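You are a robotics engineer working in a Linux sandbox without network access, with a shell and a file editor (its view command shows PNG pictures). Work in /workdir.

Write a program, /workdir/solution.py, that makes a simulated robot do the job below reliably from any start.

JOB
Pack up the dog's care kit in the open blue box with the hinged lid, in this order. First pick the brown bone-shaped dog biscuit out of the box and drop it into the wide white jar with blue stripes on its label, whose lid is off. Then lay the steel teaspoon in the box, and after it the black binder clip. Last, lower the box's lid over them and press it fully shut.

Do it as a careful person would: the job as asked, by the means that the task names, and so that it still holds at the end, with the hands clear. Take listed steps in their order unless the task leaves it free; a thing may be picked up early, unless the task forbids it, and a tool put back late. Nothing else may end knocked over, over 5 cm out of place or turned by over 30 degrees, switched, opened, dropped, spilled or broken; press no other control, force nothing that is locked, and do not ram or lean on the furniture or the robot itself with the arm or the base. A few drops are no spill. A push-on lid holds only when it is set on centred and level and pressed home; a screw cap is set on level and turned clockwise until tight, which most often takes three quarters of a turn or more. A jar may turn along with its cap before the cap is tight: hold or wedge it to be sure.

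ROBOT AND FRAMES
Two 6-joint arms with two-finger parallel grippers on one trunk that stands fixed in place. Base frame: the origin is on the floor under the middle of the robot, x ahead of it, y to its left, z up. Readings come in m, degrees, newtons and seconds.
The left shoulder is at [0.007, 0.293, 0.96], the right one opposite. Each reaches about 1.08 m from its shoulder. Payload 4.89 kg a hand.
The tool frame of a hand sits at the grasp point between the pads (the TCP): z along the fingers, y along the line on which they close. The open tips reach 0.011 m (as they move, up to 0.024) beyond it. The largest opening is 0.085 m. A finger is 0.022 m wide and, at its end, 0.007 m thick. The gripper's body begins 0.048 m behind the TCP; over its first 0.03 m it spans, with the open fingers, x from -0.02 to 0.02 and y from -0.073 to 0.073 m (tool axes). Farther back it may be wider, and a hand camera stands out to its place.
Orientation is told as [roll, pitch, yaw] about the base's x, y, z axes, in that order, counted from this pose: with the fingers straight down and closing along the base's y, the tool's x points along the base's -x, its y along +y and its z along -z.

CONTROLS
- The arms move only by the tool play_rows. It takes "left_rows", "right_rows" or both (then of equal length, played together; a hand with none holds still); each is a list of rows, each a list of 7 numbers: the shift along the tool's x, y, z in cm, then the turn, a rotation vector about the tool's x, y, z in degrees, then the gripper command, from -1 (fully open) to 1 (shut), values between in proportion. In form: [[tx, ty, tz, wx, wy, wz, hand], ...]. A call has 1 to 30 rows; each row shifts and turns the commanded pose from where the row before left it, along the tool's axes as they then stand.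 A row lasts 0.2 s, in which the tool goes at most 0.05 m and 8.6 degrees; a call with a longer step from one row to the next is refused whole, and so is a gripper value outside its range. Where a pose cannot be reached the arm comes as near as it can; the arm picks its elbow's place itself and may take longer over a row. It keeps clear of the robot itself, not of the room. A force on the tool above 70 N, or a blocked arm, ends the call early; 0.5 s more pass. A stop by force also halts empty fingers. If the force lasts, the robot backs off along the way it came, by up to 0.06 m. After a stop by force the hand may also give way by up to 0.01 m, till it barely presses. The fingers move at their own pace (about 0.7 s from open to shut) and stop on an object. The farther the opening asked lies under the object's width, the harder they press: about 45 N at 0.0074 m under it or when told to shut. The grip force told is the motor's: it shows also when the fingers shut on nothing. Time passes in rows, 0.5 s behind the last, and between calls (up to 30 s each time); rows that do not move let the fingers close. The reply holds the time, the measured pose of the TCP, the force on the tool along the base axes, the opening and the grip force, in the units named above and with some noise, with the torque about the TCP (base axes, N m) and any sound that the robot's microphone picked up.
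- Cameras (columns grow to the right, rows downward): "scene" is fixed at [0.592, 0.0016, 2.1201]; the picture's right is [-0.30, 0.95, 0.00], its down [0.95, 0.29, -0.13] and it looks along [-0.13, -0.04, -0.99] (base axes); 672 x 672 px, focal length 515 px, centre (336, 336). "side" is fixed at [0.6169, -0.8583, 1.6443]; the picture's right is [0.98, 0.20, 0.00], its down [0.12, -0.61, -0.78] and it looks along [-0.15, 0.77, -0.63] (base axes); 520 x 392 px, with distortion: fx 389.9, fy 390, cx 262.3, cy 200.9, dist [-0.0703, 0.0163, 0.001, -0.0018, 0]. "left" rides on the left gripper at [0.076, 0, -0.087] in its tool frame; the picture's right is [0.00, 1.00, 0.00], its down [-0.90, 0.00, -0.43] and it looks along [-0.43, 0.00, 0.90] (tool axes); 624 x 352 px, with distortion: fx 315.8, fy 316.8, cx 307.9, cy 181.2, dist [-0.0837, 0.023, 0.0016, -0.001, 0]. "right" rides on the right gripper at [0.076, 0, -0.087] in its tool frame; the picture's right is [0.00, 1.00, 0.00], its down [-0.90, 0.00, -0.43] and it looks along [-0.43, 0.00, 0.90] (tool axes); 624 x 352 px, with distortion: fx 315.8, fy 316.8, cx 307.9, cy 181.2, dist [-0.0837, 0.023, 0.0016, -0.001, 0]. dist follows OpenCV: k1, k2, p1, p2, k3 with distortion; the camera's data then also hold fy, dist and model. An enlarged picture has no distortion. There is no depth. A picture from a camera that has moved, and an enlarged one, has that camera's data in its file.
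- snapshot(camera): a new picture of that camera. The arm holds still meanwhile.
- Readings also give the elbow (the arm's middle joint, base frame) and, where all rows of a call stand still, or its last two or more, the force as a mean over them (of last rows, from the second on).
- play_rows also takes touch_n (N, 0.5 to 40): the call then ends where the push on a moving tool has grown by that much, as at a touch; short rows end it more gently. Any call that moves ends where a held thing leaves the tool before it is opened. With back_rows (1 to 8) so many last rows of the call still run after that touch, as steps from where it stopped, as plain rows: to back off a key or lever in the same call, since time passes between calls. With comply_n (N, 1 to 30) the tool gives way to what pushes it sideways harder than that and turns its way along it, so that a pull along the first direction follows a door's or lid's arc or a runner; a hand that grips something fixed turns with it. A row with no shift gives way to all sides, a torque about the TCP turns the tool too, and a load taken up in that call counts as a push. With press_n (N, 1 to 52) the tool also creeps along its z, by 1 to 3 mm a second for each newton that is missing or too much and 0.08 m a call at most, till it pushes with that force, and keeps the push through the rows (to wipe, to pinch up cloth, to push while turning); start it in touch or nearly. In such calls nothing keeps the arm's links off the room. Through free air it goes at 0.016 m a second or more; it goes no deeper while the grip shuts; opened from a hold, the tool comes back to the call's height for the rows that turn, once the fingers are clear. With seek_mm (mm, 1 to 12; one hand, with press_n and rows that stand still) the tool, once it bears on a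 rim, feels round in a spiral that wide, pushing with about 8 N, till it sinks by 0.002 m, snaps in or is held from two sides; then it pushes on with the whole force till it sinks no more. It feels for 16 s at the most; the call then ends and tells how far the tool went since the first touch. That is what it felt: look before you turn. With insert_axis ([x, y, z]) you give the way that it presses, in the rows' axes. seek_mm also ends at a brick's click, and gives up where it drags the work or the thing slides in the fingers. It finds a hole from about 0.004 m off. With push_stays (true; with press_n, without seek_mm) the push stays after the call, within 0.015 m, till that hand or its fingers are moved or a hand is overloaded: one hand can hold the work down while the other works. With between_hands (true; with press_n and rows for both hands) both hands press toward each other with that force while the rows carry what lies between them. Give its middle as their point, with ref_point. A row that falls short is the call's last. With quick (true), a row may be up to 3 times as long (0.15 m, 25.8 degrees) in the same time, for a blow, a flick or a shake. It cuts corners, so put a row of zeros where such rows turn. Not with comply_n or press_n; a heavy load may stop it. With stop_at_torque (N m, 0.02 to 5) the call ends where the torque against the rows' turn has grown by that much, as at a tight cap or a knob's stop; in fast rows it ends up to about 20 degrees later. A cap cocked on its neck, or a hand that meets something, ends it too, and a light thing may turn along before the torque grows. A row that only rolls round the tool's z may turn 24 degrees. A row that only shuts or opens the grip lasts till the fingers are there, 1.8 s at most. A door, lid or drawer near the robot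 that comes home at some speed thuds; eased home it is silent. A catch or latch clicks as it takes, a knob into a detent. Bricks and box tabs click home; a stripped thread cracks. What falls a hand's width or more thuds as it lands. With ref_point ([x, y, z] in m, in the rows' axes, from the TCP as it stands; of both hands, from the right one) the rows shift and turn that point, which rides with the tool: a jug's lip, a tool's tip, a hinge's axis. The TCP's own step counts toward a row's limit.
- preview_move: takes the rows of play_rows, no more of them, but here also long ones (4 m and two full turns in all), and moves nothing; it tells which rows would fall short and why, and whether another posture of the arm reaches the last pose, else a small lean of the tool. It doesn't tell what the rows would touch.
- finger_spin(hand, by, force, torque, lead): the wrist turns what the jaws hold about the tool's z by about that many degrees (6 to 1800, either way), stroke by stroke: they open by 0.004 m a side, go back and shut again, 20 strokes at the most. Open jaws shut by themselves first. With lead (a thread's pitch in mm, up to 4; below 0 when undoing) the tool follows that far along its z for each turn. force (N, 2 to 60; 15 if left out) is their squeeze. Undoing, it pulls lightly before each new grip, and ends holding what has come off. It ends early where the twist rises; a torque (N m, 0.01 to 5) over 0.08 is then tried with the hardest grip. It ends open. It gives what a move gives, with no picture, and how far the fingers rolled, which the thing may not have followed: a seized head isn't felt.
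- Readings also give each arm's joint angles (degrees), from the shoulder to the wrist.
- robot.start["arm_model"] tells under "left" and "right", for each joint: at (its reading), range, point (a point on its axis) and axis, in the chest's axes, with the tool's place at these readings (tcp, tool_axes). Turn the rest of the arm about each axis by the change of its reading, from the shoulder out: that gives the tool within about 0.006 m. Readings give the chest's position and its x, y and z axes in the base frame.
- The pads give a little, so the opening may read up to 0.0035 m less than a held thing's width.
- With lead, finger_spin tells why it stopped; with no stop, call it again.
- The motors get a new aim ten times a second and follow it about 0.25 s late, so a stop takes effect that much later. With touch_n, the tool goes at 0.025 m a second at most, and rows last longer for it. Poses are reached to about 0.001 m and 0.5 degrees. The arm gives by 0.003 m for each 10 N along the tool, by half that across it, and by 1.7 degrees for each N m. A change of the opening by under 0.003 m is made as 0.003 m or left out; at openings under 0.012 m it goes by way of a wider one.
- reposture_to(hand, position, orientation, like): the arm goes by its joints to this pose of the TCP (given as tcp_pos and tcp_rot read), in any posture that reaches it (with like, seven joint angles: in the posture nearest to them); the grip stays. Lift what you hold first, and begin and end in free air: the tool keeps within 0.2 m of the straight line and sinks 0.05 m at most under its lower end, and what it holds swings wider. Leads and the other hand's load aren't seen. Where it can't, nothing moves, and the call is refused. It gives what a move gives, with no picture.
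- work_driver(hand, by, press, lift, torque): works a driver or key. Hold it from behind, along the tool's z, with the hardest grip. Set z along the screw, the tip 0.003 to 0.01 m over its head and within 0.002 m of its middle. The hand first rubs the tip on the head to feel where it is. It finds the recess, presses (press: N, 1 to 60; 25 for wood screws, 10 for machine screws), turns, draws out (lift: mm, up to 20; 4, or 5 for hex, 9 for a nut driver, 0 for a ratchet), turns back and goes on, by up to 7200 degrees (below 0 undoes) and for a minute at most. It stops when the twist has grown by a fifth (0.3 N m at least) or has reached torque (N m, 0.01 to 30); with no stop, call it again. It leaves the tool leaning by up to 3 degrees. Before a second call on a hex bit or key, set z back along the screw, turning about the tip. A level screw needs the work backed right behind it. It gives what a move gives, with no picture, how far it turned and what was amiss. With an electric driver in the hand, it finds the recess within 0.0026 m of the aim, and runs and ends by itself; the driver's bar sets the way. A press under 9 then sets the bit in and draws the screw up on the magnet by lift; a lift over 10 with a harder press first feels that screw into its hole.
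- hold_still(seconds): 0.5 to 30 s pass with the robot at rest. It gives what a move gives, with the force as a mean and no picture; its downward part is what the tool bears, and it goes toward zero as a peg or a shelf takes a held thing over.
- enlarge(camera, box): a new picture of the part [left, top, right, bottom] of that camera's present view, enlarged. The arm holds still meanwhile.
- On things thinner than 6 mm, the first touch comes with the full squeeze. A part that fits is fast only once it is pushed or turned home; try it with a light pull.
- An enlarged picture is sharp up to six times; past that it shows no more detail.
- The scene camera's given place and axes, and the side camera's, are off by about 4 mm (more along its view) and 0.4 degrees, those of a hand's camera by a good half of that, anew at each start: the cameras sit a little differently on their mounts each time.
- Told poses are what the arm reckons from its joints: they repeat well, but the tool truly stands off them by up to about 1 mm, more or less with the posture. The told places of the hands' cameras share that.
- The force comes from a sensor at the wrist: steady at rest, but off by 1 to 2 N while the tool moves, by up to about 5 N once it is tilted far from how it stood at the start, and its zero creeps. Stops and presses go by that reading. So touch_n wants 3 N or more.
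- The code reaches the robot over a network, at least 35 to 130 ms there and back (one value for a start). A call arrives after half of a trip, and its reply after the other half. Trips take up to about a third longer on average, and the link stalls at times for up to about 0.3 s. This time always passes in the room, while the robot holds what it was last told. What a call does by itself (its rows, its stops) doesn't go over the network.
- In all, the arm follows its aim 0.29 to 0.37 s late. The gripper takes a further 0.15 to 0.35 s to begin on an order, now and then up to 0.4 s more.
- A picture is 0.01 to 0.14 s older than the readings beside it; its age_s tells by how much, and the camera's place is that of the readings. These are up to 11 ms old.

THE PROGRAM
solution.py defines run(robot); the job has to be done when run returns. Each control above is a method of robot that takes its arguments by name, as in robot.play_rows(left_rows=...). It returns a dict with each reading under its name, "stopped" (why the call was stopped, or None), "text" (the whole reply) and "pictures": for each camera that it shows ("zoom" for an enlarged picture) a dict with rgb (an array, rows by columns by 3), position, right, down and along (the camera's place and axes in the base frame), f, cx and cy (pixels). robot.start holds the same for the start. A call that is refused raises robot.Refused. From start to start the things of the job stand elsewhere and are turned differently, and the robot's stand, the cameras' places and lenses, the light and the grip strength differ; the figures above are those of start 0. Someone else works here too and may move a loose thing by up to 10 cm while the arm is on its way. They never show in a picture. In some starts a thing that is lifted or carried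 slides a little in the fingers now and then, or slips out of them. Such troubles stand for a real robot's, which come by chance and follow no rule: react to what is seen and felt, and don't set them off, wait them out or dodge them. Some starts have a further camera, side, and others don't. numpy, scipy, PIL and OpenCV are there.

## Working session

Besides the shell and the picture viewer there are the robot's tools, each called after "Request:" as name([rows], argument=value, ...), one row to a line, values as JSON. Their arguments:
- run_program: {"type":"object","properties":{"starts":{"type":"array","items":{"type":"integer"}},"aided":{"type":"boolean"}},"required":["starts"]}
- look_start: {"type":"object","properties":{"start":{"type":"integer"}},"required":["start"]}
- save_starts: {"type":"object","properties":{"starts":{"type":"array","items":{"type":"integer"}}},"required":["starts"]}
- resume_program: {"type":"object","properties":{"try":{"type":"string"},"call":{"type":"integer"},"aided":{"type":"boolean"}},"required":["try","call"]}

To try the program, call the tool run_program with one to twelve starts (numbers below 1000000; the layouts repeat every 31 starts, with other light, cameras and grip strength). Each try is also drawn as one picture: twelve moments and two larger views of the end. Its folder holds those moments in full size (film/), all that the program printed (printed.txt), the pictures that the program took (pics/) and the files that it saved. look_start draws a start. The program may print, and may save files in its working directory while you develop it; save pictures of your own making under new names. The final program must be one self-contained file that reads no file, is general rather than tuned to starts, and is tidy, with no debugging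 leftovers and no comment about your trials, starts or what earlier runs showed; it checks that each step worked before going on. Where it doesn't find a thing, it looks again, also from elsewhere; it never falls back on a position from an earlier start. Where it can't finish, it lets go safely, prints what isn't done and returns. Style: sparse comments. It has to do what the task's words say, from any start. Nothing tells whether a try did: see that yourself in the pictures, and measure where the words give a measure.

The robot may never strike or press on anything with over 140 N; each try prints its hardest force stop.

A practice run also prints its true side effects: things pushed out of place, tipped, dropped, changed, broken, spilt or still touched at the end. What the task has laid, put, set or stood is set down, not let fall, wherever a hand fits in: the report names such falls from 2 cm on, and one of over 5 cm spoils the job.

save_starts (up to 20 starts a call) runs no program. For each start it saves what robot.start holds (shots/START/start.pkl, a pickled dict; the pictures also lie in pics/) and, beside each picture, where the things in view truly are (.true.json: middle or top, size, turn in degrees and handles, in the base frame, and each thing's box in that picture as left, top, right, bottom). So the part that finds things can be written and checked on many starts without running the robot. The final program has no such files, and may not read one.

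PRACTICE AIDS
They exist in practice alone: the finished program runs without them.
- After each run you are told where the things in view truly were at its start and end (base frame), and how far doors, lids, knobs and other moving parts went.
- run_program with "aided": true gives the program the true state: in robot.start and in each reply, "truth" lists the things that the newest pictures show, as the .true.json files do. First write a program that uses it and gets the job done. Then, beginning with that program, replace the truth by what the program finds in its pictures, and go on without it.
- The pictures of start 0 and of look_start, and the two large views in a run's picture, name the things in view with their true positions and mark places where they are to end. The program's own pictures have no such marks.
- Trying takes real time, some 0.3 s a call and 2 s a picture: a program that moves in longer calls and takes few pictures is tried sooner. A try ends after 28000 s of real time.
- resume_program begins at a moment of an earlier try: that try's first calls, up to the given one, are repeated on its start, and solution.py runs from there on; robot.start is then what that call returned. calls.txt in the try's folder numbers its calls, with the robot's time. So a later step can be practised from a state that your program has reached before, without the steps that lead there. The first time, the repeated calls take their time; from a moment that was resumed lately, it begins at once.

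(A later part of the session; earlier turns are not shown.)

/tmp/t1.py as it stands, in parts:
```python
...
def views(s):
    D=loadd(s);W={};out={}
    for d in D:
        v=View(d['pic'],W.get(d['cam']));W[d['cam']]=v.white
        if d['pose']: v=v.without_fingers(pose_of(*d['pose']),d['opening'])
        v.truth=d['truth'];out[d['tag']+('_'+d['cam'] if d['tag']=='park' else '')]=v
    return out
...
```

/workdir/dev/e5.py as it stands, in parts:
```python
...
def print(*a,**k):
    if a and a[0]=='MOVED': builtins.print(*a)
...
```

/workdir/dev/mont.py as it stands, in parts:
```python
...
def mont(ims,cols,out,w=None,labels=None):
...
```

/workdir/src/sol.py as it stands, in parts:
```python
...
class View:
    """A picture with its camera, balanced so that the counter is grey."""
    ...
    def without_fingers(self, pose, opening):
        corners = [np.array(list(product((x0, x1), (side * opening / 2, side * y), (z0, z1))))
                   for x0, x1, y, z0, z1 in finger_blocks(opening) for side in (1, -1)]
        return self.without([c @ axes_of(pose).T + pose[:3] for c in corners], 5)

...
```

```bash
cd /workdir; cat src/f_hand.py src/g_job.py dev/debug.py
```

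```text
class Hand:
    def __init__(self, robot, side):
        self.robot, self.side = robot, side
        self.reading = robot.start
        self.asked = FULL_OPENING
        self.white = None
        self.hold = None
        self.home = np.array([0.42, 0.35 * SIDES[side], 1.27, 0, -15, 0])

    def read(self, name):
        return self.reading[f"{self.side}_{name}"]

    @property
    def pose(self):
        axes = Rotation.from_euler("xyz", self.read("tcp_rot"), degrees=True).as_matrix() @ DOWN
        return pose_of(self.read("tcp_pos"), axes)

    def holding(self):
        return self.read("opening") > 0.003 and self.read("grip_force") > 1.2

    def play(self, steps, **options):
        """Plays rows with the present grip; tells whether a touch ended them."""
        rows = [[*map(float, step), 1 - 2 * self.asked / FULL_OPENING] for step in steps]
        for first in range(0, len(rows), 30):
            try:
                self.reading = self.robot.play_rows(**{f"{self.side}_rows": rows[first:first + 30]}, **options)
            except self.robot.Refused as refusal:
                raise Trouble(f"a move was refused: {refusal}")
            stopped = self.reading["stopped"]
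            if self.hold and not self.holding():
                lost, self.hold = self.hold, None
                raise Slip(lost.thing, lost.spot(self.pose)[0])
            if stopped and "as much as was asked" not in stopped:
                raise Trouble(stopped)
            if stopped:
                return True
        return False

    def move(self, poses, step=0.04, **options):
        way = [self.pose]
        way += along_way(way + list(poses), step)
        touched = self.play([[*100 * (b[:3] - a[:3]) @ axes_of(a),
                              *Rotation.from_matrix(axes_of(a).T @ axes_of(b)).as_rotvec(degrees=True)]
                             for a, b in zip(way, way[1:])], **options)
        if not touched and np.linalg.norm(self.pose[:3] - way[-1][:3]) > 0.02:
            raise Trouble("the hand fell short of its goal")
        return touched

    def feel_to(self, pose, beyond, force=3.5):
        """Goes down to a pose and on by beyond, slowly at the end, till it touches; tells whether it did."""
        return (self.move([raised(pose, 0.018)], 0.005, touch_n=force)
                or self.move([raised(pose, -beyond)], 0.002, touch_n=force))

    def rise(self, by, step=0.01):
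        self.move([raised(self.pose, by)], step)

    def grip(self, opening):
        self.asked = float(np.clip(opening, 0, FULL_OPENING))
        self.play([np.zeros(6)])

    def release(self, opening):
        self.hold = None
        self.grip(opening)

    def close_on(self, hold):
        """A brittle thing is squeezed only a little under its width, harder only if it bears too lightly."""
        for under in (0.002, 0.003, 0.004) if hold.thing.brittle else (hold.width,):
            if self.asked < hold.width:
                self.grip(hold.width + 0.005)
            self.grip(hold.width - under)
            self.play(np.zeros((3, 6)))
            if self.read("grip_force") > 4.5:
                break
        if not self.holding():
            self.grip(hold.opening)
            raise Trouble(f"the fingers closed beside the {hold.thing.name}")
        self.hold = replace(hold, opening=self.read("opening"))

    def look(self):
        view = View(self.robot.snapshot(camera=self.side)["pictures"][self.side], self.white)
        self.white = view.white
        return view.without_fingers(self.pose, self.read("opening"))


class Job:
    def __init__(self, robot):
        self.robot = robot
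        self.hands = {side: Hand(robot, side) for side in SIDES}
        self.scene = None
        self.shunned = []

    def hand_for(self, spot):
        """The hand on the spot's side of the box; the other one makes way."""
        busy = [hand for hand in self.hands.values() if hand.hold]
        return busy[0] if busy else self.hands["left" if spot[1] > self.scene.box.y - 0.12 else "right"]

    def travel(self, hand, goal, opening=None):
        for other in self.hands.values():
            if other is not hand and goal is not hand.home and not other.hold:
                self.travel(other, other.home)
        if np.allclose(hand.pose, goal, atol=[0.0012] * 3 + [1] * 3) and opening in (None, hand.asked):
            return
        if opening is not None and opening < hand.asked:
            hand.grip(opening)
        way = self.scene.route(hand.pose, goal, hand.read("opening"), hand.hold) if self.scene else [goal]
        hand.move(way, 0.025 if hand.hold else 0.04)
        if opening is not None and opening > hand.asked:
            hand.grip(opening)

    def look(self, hand):
        view = hand.look()
        if self.scene:
            self.scene.carve(view)
        return view

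    def lookouts(self, hand):
        """Views of the counter from more and more places."""
        other = self.hands["right" if hand.side == "left" else "left"]
        self.travel(hand, hand.home)
        yield self.look(hand)
        yield View(self.robot.snapshot(camera="scene")["pictures"]["scene"])
        for looker in (hand, other):
            side = SIDES[looker.side]
            for x, y, yaw in ((0.46, 0.08, 0), (0.56, 0.25, 0), (0.5, 0.55, 0), (0.56, 0.1, -60), (0.56, 0.3, 70)):
                self.travel(looker, np.array([x, side * y, 1.23, 0, -18, side * yaw]))
                yield self.look(looker)

    def survey(self):
        views = []
        for inward in (0, 0.15, 0.25, -0.15):
            for hand in self.hands.values():
                self.travel(hand, hand.home - [0, inward * SIDES[hand.side], 0, 0, 0, 0] if inward else hand.home)
                views.append(self.look(hand))
            box = discover_box(views[-2:])
            if box and self.scene:
                self.scene.box = replace(box, z=self.scene.box.z)
            elif box:
                self.scene = Scene(box, views)
            if box:
                return
        raise Trouble("the blue box was not found")

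    def refit_box(self, views, free=("x", "y", "yaw")):
        box, overlap = fit_box(views, self.scene.box, free)
        shift = np.hypot(box.x - self.scene.box.x, box.y - self.scene.box.y)
        if overlap < 0.8:
            self.survey()
            raise Trouble("the box was not where it had been")
        self.scene.box = box
        return shift < 0.01

    def search(self, thing, hand):
        """A thing counts as found where two views agree on it."""
        scene, views, candidates, best = self.scene, [], [], (0, None)
        scene.spots.pop(thing, None)
        for view in self.lookouts(hand):
            views.append(view)
            score, spot = scene.spot_in(view, thing, np.array([scene.edge + 0.2, 0]), (0.21, 0.7), self.shunned)
            if score > 0.3:
                candidates.append((spot, {len(views) - 1: score}))
            for spot, scores in candidates:
                for index in set(range(len(views))) - set(scores):
                    scores[index] = scene.spot_in(views[index], thing, spot, 0.016)[0]
                best = max(best, (sum(sorted(scores.values())[-2:]) / 2, spot), key=lambda pair: pair[0])
            if best[0] > 0.62 - 0.04 * len(views) and best[0] > 0.4:
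                break
        if best[0] < 0.25:
            raise Missing(f"the {getattr(thing, 'name', thing)} was not found")
        scene.spots[thing] = best[1]
        return best[1]

    def sight(self, view, thing, spot, half=0.12):
        """The thing's spot in a close view, or None."""
        score, seen = self.scene.spot_in(view, thing, spot, half)
        if score < (0.55 if thing is JAR else 0.33):
            return None
        self.scene.spots[thing] = seen
        return seen

    def view_of(self, hand, spot, opening=None):
        point = [*spot[:2], self.scene.floor(spot)]
        self.travel(hand, self.scene.vantage(point, 0, max(opening or 0, hand.asked)), opening)
        return self.look(hand)

    def find(self, thing, hand):
        """Looks closely where the thing was last; if it is not there, searches the counter."""
        spot, searched = self.scene.spots.get(thing), False
        for _ in range(4):
            if spot is None:
                spot, searched = self.search(thing, hand), True
            looker = hand if thing is BISCUIT and self.scene.box.contains(spot) else self.hand_for(spot)
            seen = self.sight(self.view_of(looker, spot, 0.05), thing, spot)
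            if seen is not None:
                return looker, seen
            self.shunned += [spot] * searched
            spot = None
        raise Missing(f"the {thing.name} was not found")

    def pick(self, thing, hand, spot):
        scene = self.scene
        for _ in range(5):
            hold, _ = scene.plan_hold(thing, spot, hand.pose[5])
            self.travel(hand, raised(hold.pose(spot, scene.floor(spot)), HOVER), hold.opening)
            before, spot = spot, self.sight(self.look(hand), thing, spot)
            if spot is None:
                raise Trouble(f"the {thing.name} is no longer under the hand")
            hold = replace(hold, turn=hold.turn + 180 * (abs(wrap(spot[2] - before[2])) > 90),
                           offset=hold.offset)
            if np.linalg.norm(spot[:2] - before[:2]) < 0.008 and abs(wrap(spot[2] - before[2], 180)) < 10:
                break
        else:
            raise Trouble(f"the {thing.name} was not seen twice in one place")
        pose = hold.pose(spot, scene.floor(spot))
        hand.move([raised(pose, HOVER - 0.005)], 0.02)
        touched = hand.feel_to(pose, 0.012)
        high = hand.pose[2] - pose[2]
        hand.rise(0.0015 + tip_reach(hold.width) - tip_reach(hold.opening))
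        score, seen = scene.spot_in(self.look(hand), thing, spot, 0.012)
        if not touched or high > 0.008 or score < 0.15:
            raise Trouble(f"the fingers did not come down round the {thing.name}")
        hand.close_on(hold)
        scene.box.z += high / 2
        self.origin = scene.spots.pop(thing)
        hand.rise(0.025)

    def check_load(self, hand, view):
        """Corrects the hold by how far the thing is seen to have slid along its length."""
        hold = hand.hold
        spot, bottom = hold.spot(hand.pose)
        ahead, aside = heading(spot[2]), heading(spot[2] + 90)
        score, seen = match(view, hold.thing, spot, 0.03, bottom + hold.thing.extent[3] / 2, 0.001, [spot[2]],
                            lambda xy: np.abs((xy - spot[:2]) @ aside) < 0.005)
        if score > 0.25:
            hand.hold = replace(hold, offset=hold.offset - (seen - spot)[:2] @ ahead)

    def jar_pose(self, hand):
        """The clearest pose with the held biscuit over the middle of the jar's mouth and the tips just inside it."""
        scene, options = self.scene, []
        obstacles = scene.obstacles(JAR)
        for yaw, lean in product(range(-120, 121, 30), (0, 10)):
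            hold = replace(hand.hold, pitch=-lean * heading(yaw)[0], roll=-lean * heading(yaw)[1])
            pose = hold.pose(np.array([*scene.spots[JAR][:2], yaw - hold.turn]), scene.box.z + JAR_HEIGHT - 0.028)
            options.append((0.001 * abs(yaw) + 0.02 * lean, pose))
        return cheapest(options, lambda pose: (scene.crowding(obstacles, raised(pose, rise), hand.hold.opening + 0.008, 0.02)
                                               for rise in (0, 0.035, 0.07)))[0]

    def drop_in_jar(self, hand):
        scene = self.scene
        for _ in range(5):
            before = scene.spots[JAR] if JAR in scene.spots else self.search(JAR, self.hands["left"])
            self.travel(hand, raised(self.jar_pose(hand), 0.065))
            view = self.look(hand)
            self.check_load(hand, view)
            if self.sight(view, JAR, before) is None:
                del scene.spots[JAR]
            elif np.linalg.norm(scene.spots[JAR] - before) < 0.012:
                pose = self.jar_pose(hand)
                self.travel(hand, raised(pose, 0.05))
                if not hand.move([pose], 0.004, touch_n=3.5):
                    break
                hand.rise(0.04)
        else:
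            raise Trouble("the biscuit did not go into the jar's mouth")
        hand.release(hand.hold.width + 0.007)
        hand.play(np.zeros((3, 6)))
        hand.rise(0.06)

    def in_jar(self, hand):
        """Looks into the jar from two sides for something brown on its floor."""
        scene = self.scene
        for yaw in (0, 100):
            mouth = [*scene.spots[JAR][:2], scene.box.z + JAR_HEIGHT]
            self.travel(hand, scene.vantage(mouth, yaw, 0.05, rises=(0.065, 0.1)), 0.05)
            view = self.look(hand)
            if self.sight(view, JAR, scene.spots[JAR]) is None:
                self.search(JAR, hand)
                continue
            inside = view.within([rounded(0.038, 0.038, 0.038, 0) + [*scene.spots[JAR][:2], mouth[2]]])
            rgb, valid, _ = inside.plan(scene.spots[JAR], 0.07, scene.box.z + 0.012, 0.002)
            if ndimage.binary_opening(valid & (brownness(rgb, 0.002) > 0.6), iterations=2).sum() * 0.002 ** 2 > 2e-4:
                return True
        return False

    def lay_in_box(self, hand):
        scene = self.scene
        for tries_left in range(4, -1, -1):
            spot, hold = scene.plan_berth(hand.hold, hand.pose[5])
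            self.travel(hand, raised(hold.pose(spot, scene.floor(spot)), 0.06))
            hand.hold = replace(hand.hold, roll=hold.roll)
            view = self.look(hand)
            self.check_load(hand, view)
            if not self.refit_box([view]):
                continue
            spot, hold = scene.plan_berth(hand.hold, hand.pose[5])
            pose = replace(hold, opening=hand.hold.opening).pose(spot, scene.floor(spot))
            self.travel(hand, raised(pose, 0.055))
            hand.feel_to(pose, 0.01)
            if hand.pose[2] - pose[2] > 0.006:
                hand.move([pose], 0.002, touch_n=7)
            if hand.pose[2] - pose[2] < 0.016:
                break
            hand.rise(0.03)
        else:
            raise Trouble(f"the {hand.hold.thing.name} did not reach the floor of the box")
        hand.rise(0.001)
        hand.release(hand.read("opening") + 0.009)
        hand.rise(0.05)
        scene.spots[hold.thing] = spot

    def lies_in_box(self, thing, spot):
        return self.scene.box.contains(thing.footprint(spot)).mean() > 0.97

    def move_biscuit(self):
        hand, scene = self.hands["right"], self.scene
        if not any(h.hold for h in self.hands.values()):
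            if JAR not in scene.spots:
                self.search(JAR, hand)
            if self.handled and np.linalg.norm((scene.spots[BISCUIT] - scene.spots[JAR])[:2]) < 0.15 and self.in_jar(hand):
                return
            self.pick(BISCUIT, *self.find(BISCUIT, hand))
            self.handled = True
        hand = self.hand_for(scene.spots[JAR])
        self.drop_in_jar(hand)
        scene.spots[BISCUIT] = scene.spots[JAR]
        if not self.in_jar(hand):
            raise Trouble("the biscuit is not seen in the jar")
        del scene.spots[BISCUIT]

    def pack(self, thing):
        if not any(h.hold for h in self.hands.values()):
            self.pick(thing, *self.find(thing, self.hands["left"]))
        hand = self.hand_for(self.origin)
        self.lay_in_box(hand)
        _, spot = self.find(thing, hand)
        if not self.lies_in_box(thing, spot):
            raise Trouble(f"the {thing.name} does not lie in the box")

    def fork(self, angle, side, back=0.0):
        """The open hand astride the lid's front edge: one finger pushes the lid, the other catches it."""
        box = self.scene.box
        lean = np.clip(90 - angle, 0, 50)
        (cos, sin), (lean_cos, lean_sin) = heading(angle), heading(lean)
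        along, across = np.array([lean_sin, 0, -lean_cos]), np.array([lean_cos, 0, lean_sin])
        point = (Box.HINGE + Box.LIP * np.array([-cos, 0, sin])
                 + across * (FORK / 2 - np.interp(angle, (20, 70), (0.001, 0.01)))
                 + along * (np.interp(angle, (10, 60), (0.013, 0.03)) - tip_reach(FORK) - back))
        return np.array([*box.place(point), *-lean * heading(box.yaw + 90), box.yaw + 90 * side])

    def lower_lid(self, hand, above):
        scene, side = self.scene, -SIDES[hand.side]
        self.travel(hand, self.fork(scene.box.angle, side, 0.06), FORK)
        self.refit_box([above, self.look(hand)], ("x", "y", "yaw", "angle"))
        start = scene.box.angle
        hand.move([self.fork(start, side, 0.045)], 0.02)
        if hand.move([self.fork(start, side)], 0.004, touch_n=4):
            hand.move([self.fork(start, side, 0.06)], 0.01)
            raise Trouble("a finger came down on the lid")
        hand.move([self.fork(angle, side) for angle in np.linspace(start, 7, 50)[1:]])
        scene.box.angle = 3
        hand.move([self.fork(7, side, 0.03)], 0.003)
        hand.move([self.fork(7, side, 0.08)], 0.02)

    def press_lid(self, hand):
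        """Presses over the catch, harder and harder, till it clicks or the lid lies as low as a shut one."""
        box = self.scene.box
        pose = np.array([*box.place(np.array([-0.045, 0, Box.TOP + tip_reach(0)])), 0, 0, box.yaw])
        self.travel(hand, raised(pose, 0.04), 0)
        if not hand.feel_to(pose, 0.01, 4):
            raise Trouble("the lid was not felt")
        clicked = "click" in hand.reading["text"]
        for force in (10, 17, 25, 34, 43, 52):
            if clicked:
                break
            hand.play(np.zeros((6, 6)), press_n=force)
            clicked = "click" in hand.reading["text"]
        hand.rise(0.015, 0.003)
        hand.feel_to(raised(pose, -0.008), 0.004, 4)
        high = hand.pose[2] - pose[2]
        hand.rise(0.04)
        if high > (0.004 if clicked else 0.002):
            raise Trouble(f"the lid stands {1000 * high:.0f} mm too high")

    def shut_lid(self):
        hand, scene = self.hands["left"], self.scene
        for _ in range(3):
            above = self.view_of(hand, np.array([scene.box.x, scene.box.y]), FORK)
            angles = [fit_box([above], replace(scene.box, angle=a), ("x", "y", "yaw")) for a in (scene.box.angle, 3, 45, 100)]
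            scene.box = replace(scene.box, angle=max(angles, key=lambda pair: pair[1])[0].angle)
            self.refit_box([above])
            if scene.box.angle < 10:
                return self.press_lid(hand)
            self.lower_lid(hand, above)
        raise Trouble("the lid did not come down")

    def attempt(self, step):
        for tries_left in range(ATTEMPTS, -1, -1):
            try:
                return step()
            except Trouble as trouble:
                if isinstance(trouble, Slip):
                    self.scene.spots[trouble.thing] = trouble.spot
                if not tries_left:
                    raise
                print(f"Trying again: {trouble}")

    def clear_hands(self):
        for hand in self.hands.values():
            if hand.hold:
                pose = hand.hold.pose(self.origin, self.scene.floor(self.origin))
                self.travel(hand, raised(pose, HOVER))
                hand.feel_to(pose, 0.01)
                hand.release(hand.hold.width + 0.01)
                hand.rise(HOVER)
            self.travel(hand, hand.home)


def run(robot):
    job = Job(robot)
    job.handled = False
    steps = [("find the box", job.survey), ("drop the biscuit into the jar", job.move_biscuit),
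             ("lay the spoon in the box", lambda: job.pack(SPOON)), ("lay the clip in the box", lambda: job.pack(CLIP)),
             ("shut the lid", job.shut_lid)]
    try:
        while steps:
            job.attempt(steps[0][1])
            if len(steps) == 5:
                job.scene.spots[BISCUIT] = np.array([job.scene.box.x, job.scene.box.y, 0])
            steps.pop(0)
        print("Done: the biscuit is in the jar, the spoon and the clip are in the box, and its lid is shut.")
    except Trouble as trouble:
        print(f"Stopped: {trouble}. Not done: {', '.join(name for name, _ in steps)}.")
    try:
        job.attempt(job.clear_hands)
    except Trouble as trouble:
        print(f"The hands are not clear: {trouble}.")


# ---- debug wrapper (development only)
import time as _t, pickle as _pk, functools as _ft
_LOG=open('log.txt','w'); _D=[]; _JOB=[]
def _f(x):
    if isinstance(x,np.ndarray): return np.array2string(x,precision=4,suppress_small=True,max_line_width=200)
    if isinstance(x,(float,np.floating)): return '%.4f'%x
    if isinstance(x,Thing): return x.name
    if isinstance(x,Hand): return x.side
    if isinstance(x,View): return 'view'
    if isinstance(x,Hold): return 'Hold(%s off %.3f turn %d op %.3f p %d r %d)'%(x.thing.name,x.offset,x.turn,x.opening,x.pitch,x.roll)
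    if isinstance(x,Box): return 'Box(%.4f %.4f %.4f %.1f %.1f)'%(x.x,x.y,x.z,x.yaw,x.angle)
    if isinstance(x,(tuple,list)): return '('+', '.join(map(_f,x))+')'
    if callable(x): return 'fn'
    return str(x)
def _log(*a):
    t=max(h.reading['time'] for h in _JOB[0].hands.values()) if _JOB else 0
    _LOG.write('%.1f '%t+' '.join(map(_f,a))+'\n');_LOG.flush()
def _trace(owner,name,extra=None,args=True):
    f=owner[name] if isinstance(owner,dict) else getattr(owner,name)
    @_ft.wraps(f)
    def g(*a,**k):
        t=_t.process_time()
        try: r=f(*a,**k)
        except Trouble as e:
            _log(name,'RAISED',str(e));raise
        _log(name,*(a[0 if isinstance(owner,dict) else 1:] if args else ()),'->',r,*(extra(*a) if extra else ()),'[%.1fs]'%(_t.process_time()-t))
        return r
    if isinstance(owner,dict): owner[name]=g
    else: setattr(owner,name,g)
for _n in 'spot_in plan_hold plan_berth route vantage'.split(): _trace(Scene,_n)
_trace(globals(),'fit_box',args=False)
_hs=lambda h,*a:(h.side,h.pose,'op',h.read('opening'),h.read('grip_force'),'F',str(h.read('contact_force')),[l for l in h.reading['text'].split('\n') if l.startswith('heard')])
for _n in 'move grip'.split(): _trace(Hand,_n,_hs,args=_n=='grip')
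for _n in 'pick in_jar drop_in_jar lay_in_box lower_lid press_lid search'.split(): _trace(Job,_n)
_trace(Job,'check_load',lambda j,h,v:(h.hold,))
_look=Hand.look
def _l(h):
    v=_look(h);R=_LAST[0];p=dict(R['pictures'][h.side]);p['rgb']=cv2.imencode('.png',p['rgb'])[1]
    _D.append(dict(cam=h.side,pic=p,pose=h.pose,opening=h.read('opening'),white=h.white,time=h.reading['time'],truth=R.get('truth')))
    _log('LOOK',len(_D)-1,h.side,*[(t['name'],np.array(t['centre']),t.get('yaw'),t.get('tilt')) for t in R.get('truth') or [] if t['name'] in('dog biscuit','teaspoon','bag clip','chew jar') and 'centre' in t])
    return v
Hand.look=_l
_play=Hand.play
def _p(h,steps,**k):
    r=_play(h,steps,**k)
    if 'press_n' in k: _log('press',k['press_n'],*_hs(h))
    return r
Hand.play=_p
_init=Job.__init__
def _i(j,r): _init(j,r);_JOB.append(j)
Job.__init__=_i
_run=run
_LAST=[None]
class _R:
    def __init__(s,r): s.r=r
    def __getattr__(s,n): return getattr(s.r,n)
    def snapshot(s,**k):
        _LAST[0]=s.r.snapshot(**k);return _LAST[0]
def run(robot):
    robot=_R(robot)
    try: _run(robot)
    finally: _pk.dump(_D,open('views.pkl','wb'))
```

```bash
cd /workdir; ls runs/010_start32 | head -20; ls runs/010_start32/*/ | head; L=$(find runs/010_start32 -name log.txt); awk '$1>=78' $L | grep -v '^[0-9.]* route' | cut -c1-190 | head -70
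```

```text
calls.txt
film
film.png
log.txt
pics
printed.txt
solution.py
views.pkl
runs/010_start32/film/:
00_0s.png
01_17s.png
02_54s.png
03_78s.png
04_100s.png
05_125s.png
06_177s.png
07_221s.png
08_266s.png
78.4 move -> False left [  0.6527   0.1169   0.9658   0.0619  -0.3952 -81.1   ] op 0.0068 31.2000 F [0.0, 0.2, -0.3] () [0.0s]
78.4 pick spoon left [  0.651   0.114 -79.5  ] -> None [1.7s]
78.4 plan_berth Hold(spoon off -0.008 turn 0 op 0.007 p 0 r 0) -81.1000 -> ([  0.5568  -0.0913 269.8155], Hold(spoon off -0.008 turn 0 op 0.016 p 0 r 0)) [0.1s]
82.6 move -> False left [  0.557   -0.0831   1.0024   0.2995   0.3005 -89.8992] op 0.0068 31.4000 F [-0.4, -0.1, -0.2] () [0.0s]
82.6 LOOK 12 left (dog biscuit, [ 0.482 -0.344  0.925], 3.0000, 0) (chew jar, [ 0.481 -0.339  0.966], -118.0000, 0) (teaspoon, [ 0.557 -0.09   0.983], -91.0000, 7) (bag clip, [0.586 0.261 0.
82.6 check_load left view -> None Hold(spoon off -0.008 turn 0 op 0.007 p 0 r 0) [0.1s]
82.6 fit_box -> (Box(0.5680 -0.0721 0.9139 -3.7 103.6), 0.9363) [0.1s]
82.6 plan_berth Hold(spoon off -0.008 turn 0 op 0.007 p 0 r 0) -89.8992 -> ([  0.55    -0.071  266.2773], Hold(spoon off -0.008 turn 0 op 0.016 p 0 r 0)) [0.1s]
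84.0 move -> False left [  0.5511  -0.0624   1.0011  -0.0068  -0.0998 -93.9   ] op 0.0068 30.5000 F [0.2, -0.2, 0.2] () [0.0s]
84.0 LOOK 13 left (dog biscuit, [ 0.482 -0.344  0.925], 3.0000, 0) (chew jar, [ 0.481 -0.339  0.966], -118.0000, 0) (teaspoon, [ 0.55  -0.069  0.982], -95.0000, 6) (bag clip, [0.586 0.261 0.
84.0 check_load left view -> None Hold(spoon off -0.008 turn 0 op 0.007 p 0 r 0) [0.1s]
84.0 fit_box -> (Box(0.5702 -0.0881 0.9139 -0.5 103.6), 0.9178) [0.2s]
84.0 plan_berth Hold(spoon off -0.008 turn 0 op 0.007 p 0 r 0) -93.9000 -> ([  0.5522  -0.088  269.4991], Hold(spoon off -0.008 turn 0 op 0.016 p 0 r 0)) [0.1s]
85.4 move -> False left [  0.5516  -0.0803   1.003   -0.1      0.0012 -90.7   ] op 0.0068 31.0000 F [0.0, 0.0, -0.3] () [0.0s]
85.4 LOOK 14 left (dog biscuit, [ 0.482 -0.344  0.925], 3.0000, 0) (chew jar, [ 0.481 -0.339  0.966], -118.0000, 0) (teaspoon, [ 0.551 -0.087  0.984], -92.0000, 6) (bag clip, [0.586 0.261 0.
85.4 check_load left view -> None Hold(spoon off -0.008 turn 0 op 0.007 p 0 r 0) [0.1s]
85.4 fit_box -> (Box(0.5692 -0.0547 0.9139 -4.1 103.6), 0.9329) [0.1s]
85.4 plan_berth Hold(spoon off -0.008 turn 0 op 0.007 p 0 r 0) -90.7000 -> ([  0.5513  -0.0534 265.9168], Hold(spoon off -0.008 turn 0 op 0.016 p 0 r 0)) [0.1s]
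87.2 move -> False left [  0.5525  -0.0454   1.0021   0.0932  -0.1064 -93.8001] op 0.0068 30.7000 F [-0.2, -0.5, -0.2] () [0.0s]
87.2 LOOK 15 left (dog biscuit, [ 0.482 -0.344  0.925], 3.0000, 0) (chew jar, [ 0.481 -0.339  0.966], -118.0000, 0) (teaspoon, [ 0.552 -0.052  0.983], -95.0000, 6) (bag clip, [0.586 0.261 0.
87.2 check_load left view -> None Hold(spoon off -0.008 turn 0 op 0.007 p 0 r 0) [0.1s]
87.2 fit_box -> (Box(0.5748 -0.0888 0.9139 -0.2 103.6), 0.9099) [0.1s]
87.2 plan_berth Hold(spoon off -0.008 turn 0 op 0.007 p 0 r 0) -93.8001 -> ([  0.5568  -0.0887 269.7956], Hold(spoon off -0.008 turn 0 op 0.016 p 0 r 0)) [0.1s]
89.1 move -> False left [  0.557   -0.0808   1.0024  -0.0993   0.1007 -90.4001] op 0.0068 30.8000 F [0.7, 0.1, 0.8] () [0.0s]
89.1 LOOK 16 left (dog biscuit, [ 0.482 -0.344  0.925], 3.0000, 0) (chew jar, [ 0.481 -0.339  0.966], -118.0000, 0) (teaspoon, [ 0.557 -0.087  0.984], -92.0000, 6) (bag clip, [0.586 0.261 0.
89.1 check_load left view -> None Hold(spoon off -0.008 turn 0 op 0.007 p 0 r 0) [0.1s]
89.1 fit_box -> (Box(0.5692 -0.0588 0.9139 -3.7 103.6), 0.9361) [0.1s]
89.1 lay_in_box RAISED the spoon did not reach the floor of the box
89.1 plan_berth Hold(spoon off -0.008 turn 0 op 0.007 p 0 r 0) -90.4001 -> ([  0.5512  -0.0576 266.2537], Hold(spoon off -0.008 turn 0 op 0.016 p 0 r 0)) [0.1s]
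90.9 move -> False left [  0.551   -0.0499   1.0024  -0.0935   0.1061 -93.6001] op 0.0068 31.1000 F [1.2, -1.3, 0.3] () [0.0s]
90.9 LOOK 17 left (dog biscuit, [ 0.482 -0.344  0.925], 3.0000, 0) (chew jar, [ 0.481 -0.339  0.966], -118.0000, 0) (teaspoon, [ 0.55  -0.057  0.983], -95.0000, 6) (bag clip, [0.586 0.261 0.
90.9 check_load left view -> None Hold(spoon off -0.008 turn 0 op 0.007 p 0 r 0) [0.1s]
90.9 fit_box -> (Box(0.5708 -0.0885 0.9139 -0.2 103.6), 0.9111) [0.1s]
90.9 plan_berth Hold(spoon off -0.008 turn 0 op 0.007 p 0 r 0) -93.6001 -> ([  0.5528  -0.0884 269.7617], Hold(spoon off -0.008 turn 0 op 0.016 p 0 r 0)) [0.1s]
92.7 move -> False left [  0.5528  -0.0807   1.0017  -0.0993   0.1007 -90.4001] op 0.0068 30.8000 F [0.5, 0.1, 0.1] () [0.0s]
92.7 LOOK 18 left (dog biscuit, [ 0.482 -0.344  0.925], 3.0000, 0) (chew jar, [ 0.481 -0.339  0.966], -118.0000, 0) (teaspoon, [ 0.553 -0.087  0.983], -92.0000, 6) (bag clip, [0.586 0.261 0.
92.7 check_load left view -> None Hold(spoon off -0.008 turn 0 op 0.007 p 0 r 0) [0.1s]
92.7 fit_box -> (Box(0.5689 -0.0604 0.9139 -3.7 103.6), 0.9331) [0.1s]
92.7 plan_berth Hold(spoon off -0.008 turn 0 op 0.007 p 0 r 0) -90.4001 -> ([  0.551   -0.0592 266.325 ], Hold(spoon off -0.008 turn 0 op 0.016 p 0 r 0)) [0.1s]
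94.3 move -> False left [  0.5516  -0.0508   1.0027   0.1933  -0.1124 -93.6002] op 0.0068 30.6000 F [0.4, -0.9, -0.1] () [0.0s]
94.3 LOOK 19 left (dog biscuit, [ 0.482 -0.344  0.925], 3.0000, 0) (chew jar, [ 0.481 -0.339  0.966], -118.0000, 0) (teaspoon, [ 0.551 -0.057  0.984], -95.0000, 6) (bag clip, [0.586 0.261 0.
94.3 check_load left view -> None Hold(spoon off -0.008 turn 0 op 0.007 p 0 r 0) [0.1s]
94.3 fit_box -> (Box(0.5742 -0.0884 0.9139 -0.2 103.6), 0.9137) [0.2s]
94.3 plan_berth Hold(spoon off -0.008 turn 0 op 0.007 p 0 r 0) -93.6002 -> ([  0.5562  -0.0883 269.8115], Hold(spoon off -0.008 turn 0 op 0.016 p 0 r 0)) [0.1s]
96.1 move -> False left [  0.5561  -0.0804   1.0026  -0.2007  -0.1993 -90.1997] op 0.0068 31.0000 F [0.3, -0.2, 0.2] () [0.0s]
96.1 LOOK 20 left (dog biscuit, [ 0.482 -0.344  0.925], 3.0000, 0) (chew jar, [ 0.481 -0.339  0.966], -118.0000, 0) (teaspoon, [ 0.556 -0.087  0.984], -92.0000, 6) (bag clip, [0.586 0.261 0.
96.1 check_load left view -> None Hold(spoon off -0.008 turn 0 op 0.007 p 0 r 0) [0.1s]
96.1 fit_box -> (Box(0.5694 -0.0521 0.9139 -3.9 103.6), 0.9354) [0.1s]
96.1 plan_berth Hold(spoon off -0.008 turn 0 op 0.007 p 0 r 0) -90.1997 -> ([  0.5515  -0.0509 266.0829], Hold(spoon off -0.008 turn 0 op 0.016 p 0 r 0)) [0.1s]
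98.1 move -> False left [  0.552   -0.0433   1.0022   0.113    0.1929 -93.7998] op 0.0068 31.0000 F [0.6, -0.6, -0.2] () [0.0s]
98.1 LOOK 21 left (dog biscuit, [ 0.482 -0.344  0.925], 3.0000, 0) (chew jar, [ 0.481 -0.339  0.966], -118.0000, 0) (teaspoon, [ 0.551 -0.05   0.983], -95.0000, 7) (bag clip, [0.586 0.261 0.
98.1 check_load left view -> None Hold(spoon off -0.008 turn 0 op 0.007 p 0 r 0) [0.0s]
98.1 fit_box -> (Box(0.5748 -0.0888 0.9139 -0.1 103.6), 0.9092) [0.1s]
98.1 lay_in_box RAISED the spoon did not reach the floor of the box
98.1 plan_berth Hold(spoon off -0.008 turn 0 op 0.007 p 0 r 0) -93.7998 -> ([  0.5568  -0.0888 269.9031], Hold(spoon off -0.008 turn 0 op 0.016 p 0 r 0)) [0.1s]
100.1 move -> False left [  0.5567  -0.0801   1.0025  -0.0007  -0.2    -90.2   ] op 0.0068 31.0000 F [0.5, -0.3, 0.0] () [0.0s]
100.1 LOOK 22 left (dog biscuit, [ 0.482 -0.344  0.925], 3.0000, 0) (chew jar, [ 0.481 -0.339  0.966], -118.0000, 0) (teaspoon, [ 0.556 -0.087  0.984], -92.0000, 6) (bag clip, [0.586 0.261 0
100.1 check_load left view -> None Hold(spoon off -0.008 turn 0 op 0.007 p 0 r 0) [0.1s]
100.1 fit_box -> (Box(0.5695 -0.0488 0.9139 -4.0 103.6), 0.9351) [0.1s]
100.1 plan_berth Hold(spoon off -0.008 turn 0 op 0.007 p 0 r 0) -90.2000 -> ([  0.5516  -0.0476 266.0434], Hold(spoon off -0.008 turn 0 op 0.016 p 0 r 0)) [0.1s]
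102.1 move -> False left [  0.5524  -0.0396   1.0017   0.3126   0.1797 -93.7995] op 0.0068 31.2000 F [0.2, -0.9, 0.8] () [0.0s]
102.1 LOOK 23 left (dog biscuit, [ 0.482 -0.344  0.925], 3.0000, 0) (chew jar, [ 0.481 -0.339  0.966], -118.0000, 0) (teaspoon, [ 0.552 -0.046  0.983], -95.0000, 7) (bag clip, [0.586 0.261 0
102.1 check_load left view -> None Hold(spoon off -0.008 turn 0 op 0.007 p 0 r 0) [0.0s]
102.1 fit_box -> (Box(0.5747 -0.0888 0.9139 -0.1 103.6), 0.9102) [0.1s]
102.1 plan_berth Hold(spoon off -0.008 turn 0 op 0.007 p 0 r 0) -93.7995 -> ([  0.5567  -0.0888 269.8946], Hold(spoon off -0.008 turn 0 op 0.016 p 0 r 0)) [0.1s]
104.0 move -> False left [  0.5568  -0.081    1.0035  -0.2      0.0014 -90.4   ] op 0.0068 31.2000 F [0.6, 0.0, 0.5] () [0.0s]
104.0 LOOK 24 left (dog biscuit, [ 0.482 -0.344  0.925], 3.0000, 0) (chew jar, [ 0.481 -0.339  0.966], -118.0000, 0) (teaspoon, [ 0.557 -0.088  0.985], -92.0000, 6) (bag clip, [0.586 0.261 0
104.0 check_load left view -> None Hold(spoon off -0.008 turn 0 op 0.007 p 0 r 0) [0.1s]
104.0 fit_box -> (Box(0.5694 -0.0560 0.9139 -3.8 103.6), 0.9364) [0.1s]
104.0 plan_berth Hold(spoon off -0.008 turn 0 op 0.007 p 0 r 0) -90.4000 -> ([  0.5514  -0.0548 266.1896], Hold(spoon off -0.008 turn 0 op 0.016 p 0 r 0)) [0.1s]
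```

```bash
cd /workdir; L=runs/010_start32/log.txt; awk '$1>=135' $L | grep -E 'RAISED|pick|lay_in|spot_in|LOOK|search' | grep -v 'spoon' | sed -E 's/ +/ /g; s/\(dog biscuit.*//; s/\[[0-9.]+s\]//; s/0000//g' | cut -c1-150 | head -50; cat runs/010_start32/printed.txt
```

```text
155.1 lay_in_box left -> None 
165.1 spot_in view clip [0.63 0. ] (0.2100, 0.7000) () -> (0.8383, [ 0.602 0.261 168. ]) 
165.1 spot_in view clip [0.63 0. ] (0.2100, 0.7000) () -> (0.8774, [ 0.598 0.246 171. ]) 
165.1 spot_in view clip [ 0.602 0.261 168. ] 0.0160 -> (0.8771, [ 0.598 0.246 171. ]) 
165.1 spot_in view clip [ 0.598 0.246 171. ] 0.0160 -> (0.8383, [ 0.602 0.261 168. ]) 
165.1 search clip left -> [ 0.598 0.246 171. ] 
174.3 spot_in view clip [ 0.598 0.246 171. ] 0.1200 -> (0.8410, [ 0.6 0.262 171. ]) 
177.0 spot_in view clip [ 0.6 0.262 171. ] 0.1200 -> (0.7593, [ 0.551 0.229 135. ]) 
179.4 spot_in view clip [ 0.551 0.229 135. ] 0.1200 -> (0.7545, [ 0.546 0.222 130.5 ]) 
181.2 spot_in view clip [ 0.546 0.222 130.5 ] 0.1200 -> (0.7799, [ 0.547 0.222 132. ]) 
188.5 spot_in view clip [ 0.547 0.222 132. ] 0.0120 -> (0.6029, [ 0.547 0.22 129. ]) 
193.6 pick clip left [ 0.6 0.262 171. ] -> None 
209.4 lay_in_box left -> None 
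213.7 spot_in view clip [ 0.5876 -0.0724 269.9983] 0.1200 -> (0.1757, [ 0.5876 -0.0729 -88.5 ]) 
218.0 spot_in view clip [0.63 0. ] (0.2100, 0.7000) () -> (0.5140, [ 0.5846 -0.0679 -85.5 ]) 
218.0 spot_in view clip [0.63 0. ] (0.2100, 0.7000) () -> (0.5608, [ 0.5866 -0.0879 -87. ]) 
218.0 spot_in view clip [ 0.5846 -0.0679 -85.5 ] 0.0160 -> (0.5609, [ 0.5866 -0.0879 -87. ]) 
218.0 spot_in view clip [ 0.5866 -0.0879 -87. ] 0.0160 -> (0.5141, [ 0.5846 -0.0679 -85.5 ]) 
227.1 spot_in view clip [0.63 0. ] (0.2100, 0.7000) () -> (0.5482, [ 0.607 0.54 -52.5 ]) 
227.1 spot_in view clip [ 0.5846 -0.0679 -85.5 ] 0.0160 -> (0.3882, [ 0.5916 -0.0739 -96. ]) 
227.1 spot_in view clip [ 0.5866 -0.0879 -87. ] 0.0160 -> (0.3882, [ 0.5916 -0.0739 -96. ]) 
227.1 spot_in view clip [ 0.607 0.54 -52.5 ] 0.0160 -> (0.3997, [ 0.598 0.542 -129. ]) 
227.1 spot_in view clip [ 0.607 0.54 -52.5 ] 0.0160 -> (0.2666, [ 0.591 0.521 -148.5 ]) 
227.1 search clip left -> [ 0.5846 -0.0679 -85.5 ] 
234.2 spot_in view clip [ 0.5846 -0.0679 -85.5 ] 0.1200 -> (0.1600, [ 0.5926 -0.0729 -96. ]) 
238.8 spot_in view clip [0.63 0. ] (0.2100, 0.7000) ([ 0.5846 -0.0679 -85.5 ]) -> (0.4611, [ 0.682 0.52 -73.5 ]) 
238.8 spot_in view clip [0.63 0. ] (0.2100, 0.7000) ([ 0.5846 -0.0679 -85.5 ]) -> (0.4280, [ 0.733 -0.604 111. ]) 
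238.8 spot_in view clip [ 0.682 0.52 -73.5 ] 0.0160 -> (0., None) 
238.8 spot_in view clip [ 0.733 -0.604 111. ] 0.0160 -> (0., None) 
246.4 spot_in view clip [0.63 0. ] (0.2100, 0.7000) ([ 0.5846 -0.0679 -85.5 ]) -> (0.4980, [ 0.609 0.539 -52.5 ]) 
246.4 spot_in view clip [ 0.682 0.52 -73.5 ] 0.0160 -> (0.4308, [ 0.677 0.502 -28.5 ]) 
246.4 spot_in view clip [ 0.733 -0.604 111. ] 0.0160 -> (0., None) 
246.4 spot_in view clip [ 0.609 0.539 -52.5 ] 0.0160 -> (0.3902, [ 0.598 0.542 -129. ]) 
246.4 spot_in view clip [ 0.609 0.539 -52.5 ] 0.0160 -> (0.2670, [ 0.591 0.521 -148.5 ]) 
252.2 spot_in view clip [0.63 0. ] (0.2100, 0.7000) ([ 0.5846 -0.0679 -85.5 ]) -> (0.4380, [ 0.597 0.542 -109.5 ]) 
252.2 spot_in view clip [ 0.682 0.52 -73.5 ] 0.0160 -> (0.3999, [ 0.677 0.504 -33. ]) 
252.2 spot_in view clip [ 0.733 -0.604 111. ] 0.0160 -> (0., None) 
252.2 spot_in view clip [ 0.609 0.539 -52.5 ] 0.0160 -> (0.4386, [ 0.597 0.542 -109.5 ]) 
252.2 spot_in view clip [ 0.597 0.542 -109.5 ] 0.0160 -> (0.3880, [ 0.598 0.542 -127.5 ]) 
252.2 spot_in view clip [ 0.597 0.542 -109.5 ] 0.0160 -> (0.2294, [ 0.587 0.527 -34.5 ]) 
252.2 spot_in view clip [ 0.597 0.542 -109.5 ] 0.0160 -> (0.4950, [ 0.609 0.539 -52.5 ]) 
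252.2 search clip left -> [ 0.609 0.539 -52.5 ] 
259.4 spot_in view clip [ 0.609 0.539 -52.5 ] 0.1200 -> (0.3104, [ 0.697 0.551 67.5 ]) 
263.4 spot_in view clip [0.63 0. ] (0.2100, 0.7000) ([ 0.5846 -0.0679 -85.5 ], [ 0.609 0.539 -52.5 ]) -> (0.4895, [ 0.681 0.519 -73.5 ]) 
263.4 spot_in view clip [0.63 0. ] (0.2100, 0.7000) ([ 0.5846 -0.0679 -85.5 ], [ 0.609 0.539 -52.5 ]) -> (0.4253, [ 0.733 -0.604 111. ]) 
263.4 spot_in view clip [ 0.681 0.519 -73.5 ] 0.0160 -> (0., None) 
263.4 spot_in view clip [ 0.733 -0.604 111. ] 0.0160 -> (0., None) 
270.9 spot_in view clip [0.63 0. ] (0.2100, 0.7000) ([ 0.5846 -0.0679 -85.5 ], [ 0.609 0.539 -52.5 ]) -> (0.4923, [ 0.803 0.323 121.5 ]) 
270.9 spot_in view clip [ 0.681 0.519 -73.5 ] 0.0160 -> (0.4438, [ 0.677 0.503 -28.5 ]) 
270.9 spot_in view clip [ 0.733 -0.604 111. ] 0.0160 -> (0., None) 
Trying again: the spoon did not reach the floor of the box
Trying again: the spoon did not reach the floor of the box
Trying again: the spoon did not reach the floor of the box
Trying again: the spoon did not reach the floor of the box
Trying again: the spoon did not reach the floor of the box
Trying again: the spoon did not reach the floor of the box
Trying again: the clip does not lie in the box
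Trying again: the hand fell short of its goal
Trying again: stopped in row 3 (left hand): the force on the tool passed its limit at 74 N (the readings are from after the stop); the commanded pose is now the measured one
Trying again: stopped in row 9 (right hand): the arm was blocked (hand on something outside); the commanded pose is now the measured one
Trying again: the clip is no longer under the hand
Trying again: stopped in row 26 (right hand): the arm was blocked; the commanded pose is now the measured one
Stopped: stopped in row 1 (right hand): the arm was blocked (hand on something outside); the commanded pose is now the measured one. Not done: lay the clip in the box, shut the lid.
```

```bash
cd /workdir; cat dev/mont.py dev/data.py dev/common.py | head -70; cat > dev/vw.py <<'E'
import sys,pickle,glob,cv2,numpy as np
sys.path[:0]=['/workdir/src','/workdir/dev']
from sol import *
from mont import mont
def load(run):
    d=pickle.load(open(glob.glob(f'/workdir/runs/{run}*/views.pkl')[0],'rb'))
    for e in d: e['pic']['rgb']=cv2.imdecode(e['pic']['rgb'],1)
    return d
def view(e): 
    v=View(e['pic'],e['white'])
    return v.without_fingers(e['pose'],e['opening']) if e['cam'] in('left','right') else v
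if __name__=='__main__':
    d=load(sys.argv[1]); ids=[int(a) for a in sys.argv[2].split(',')] if len(sys.argv)>2 else range(len(d))
    print(len(d))
    mont([d[i]['pic']['rgb'] for i in ids],int(sys.argv[3]) if len(sys.argv)>3 else 3,'/tmp/m.png',int(sys.argv[4]) if len(sys.argv)>4 else 480,[f"{i} {d[i]['cam']} t{d[i]['time']:.0f}" for i in ids])
E
grep LOOK runs/010_start32/log.txt | awk '{printf "%s:%s ",$3,$1}'
```

```text
import sys,cv2,numpy as np
def mont(ims,cols,out,w=None,labels=None):
    if w: ims=[cv2.resize(i,(w,int(i.shape[0]*w/i.shape[1])),interpolation=cv2.INTER_AREA if w<i.shape[1] else cv2.INTER_CUBIC) for i in ims]
    H=max(i.shape[0] for i in ims);W=max(i.shape[1] for i in ims)
    rows=(len(ims)+cols-1)//cols
    M=np.zeros((rows*H,cols*W,3),np.uint8)
    for k,i in enumerate(ims):
        i=i.copy()
        if labels: cv2.putText(i,str(labels[k]),(4,16),0,0.55,(0,255,255),2)
        M[k//cols*H:k//cols*H+i.shape[0],k%cols*W:k%cols*W+i.shape[1]]=i
    cv2.imwrite(out,M)
if __name__=='__main__':
    out,cols,w=sys.argv[1],int(sys.argv[2]),int(sys.argv[3])
    fs=sys.argv[4:]
    mont([cv2.imread(f) for f in fs],cols,out,w or None,['/'.join(f.split('/')[1:]).replace('pics/','').replace('.png','')[-28:] for f in fs])
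import pickle,cv2,numpy as np,glob
def loadd(s,run='008'):
    D=pickle.load(open(f'/workdir/runs/{run}_start{s}/data.pkl','rb'))
    for d in D:
        p=d['pic'];p['rgb']=cv2.imdecode(p['rgb'],1)
        for k,v in p.items():
            if isinstance(v,(list,tuple)): p[k]=np.array(v)
    return D
S=[32,33,35,36,37,40,42,45]
import pickle,json,glob,numpy as np,cv2
def load(i):
    s=pickle.load(open(f'/workdir/shots/{i}/start.pkl','rb'))
    T={}
    for f in glob.glob(f'/workdir/shots/{i}/pics/*.true.json'):
        for t in json.load(open(f))['things']: T[t['name']]=t
    return s,T
def loadpic(f):
    p=json.load(open(f.replace('.png','.json')))
    p={k:(np.array(v) if isinstance(v,list) else v) for k,v in p.items()}
    p['rgb']=cv2.imread(f)[...,::-1].copy()
    return p
def project(p,P):
    d=np.asarray(P,float)-p['position']
    z=d@p['along'];x=d@p['right']/z;y=d@p['down']/z
    if 'dist' in p:
        k1,k2,p1,p2,k3=p['dist'];r=x*x+y*y;s=1+r*(k1+r*(k2+r*k3))
        x,y=x*s+2*p1*x*y+p2*(r+2*x*x),y*s+p1*(r+2*y*y)+2*p2*x*y
    return np.stack([p['cx']+p['f']*x,p['cy']+p.get('fy',p['f'])*y],-1)
def ortho(p,x0,x1,y0,y1,z,res):
    X,Y=np.meshgrid(np.arange(x1,x0,-res),np.arange(y1,y0,-res),indexing='ij')
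    uv=project(p,np.stack([X,Y,np.full_like(X,z)],-1)).astype(np.float32)-0.5
    return cv2.remap(p['rgb'],uv[...,0],uv[...,1],cv2.INTER_CUBIC)
def ray(p,u,v):
    K=np.array([[p['f'],0,p['cx']],[0,p.get('fy',p['f']),p['cy']],[0,0,1.]])
    x,y=cv2.undistortPoints(np.array([[[u,v]]],float),K,np.array(p.get('dist',[0,0,0,0,0]),float))[0,0]
    return p['along']+x*p['right']+y*p['down']
0:2.1 1:4.1 2:4.1 3:11.6 4:15.5 5:22.6 6:31.4 7:42.9 8:42.9 9:59.2 10:66.2 11:73.7 12:82.6 13:84.0 14:85.4 15:87.2 16:89.1 17:90.9 18:92.7 19:94.3 20:96.1 21:98.1 22:100.1 23:102.1 24:104.0 25:105.8 26:107.8 27:109.8 28:111.8 29:113.9 30:115.9 31:117.9 32:119.6 33:121.7 34:123.7 35:125.4 36:127.5 37:129.3 38:131.3 39:133.3 40:135.3 41:136.7 42:138.2 43:139.8 44:141.8 45:143.2 46:144.6 47:160.0 48:165.1 49:174.3 50:177.0 51:179.4 52:181.2 53:188.5 54:198.8 55:213.7 56:218.0 57:227.1 58:234.2 59:238.8 60:246.4 61:252.2 62:259.4 63:263.4 64:270.9 65:276.4 66:283.4 67:286.6 68:297.5 69:302.1 70:311.4 71:317.8 72:324.4 73:330.6 74:335.0 75:342.4 76:347.7 77:352.7 78:360.8 79:369.7 80:373.4 81:382.1 82:387.8 83:393.1 84:399.1 85:406.5 86:414.1 87:421.8 88:430.5 89:430.5 90:442.7 91:448.0 92:454.5 93:461.3 94:469.1 95:476.8 96:484.1 97:489.6 98:492.2 99:494.3 
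```

```bash
cd /workdir; python3 dev/vw.py 010 12,47,54,55,56,58 3 560
```

```text
100
```

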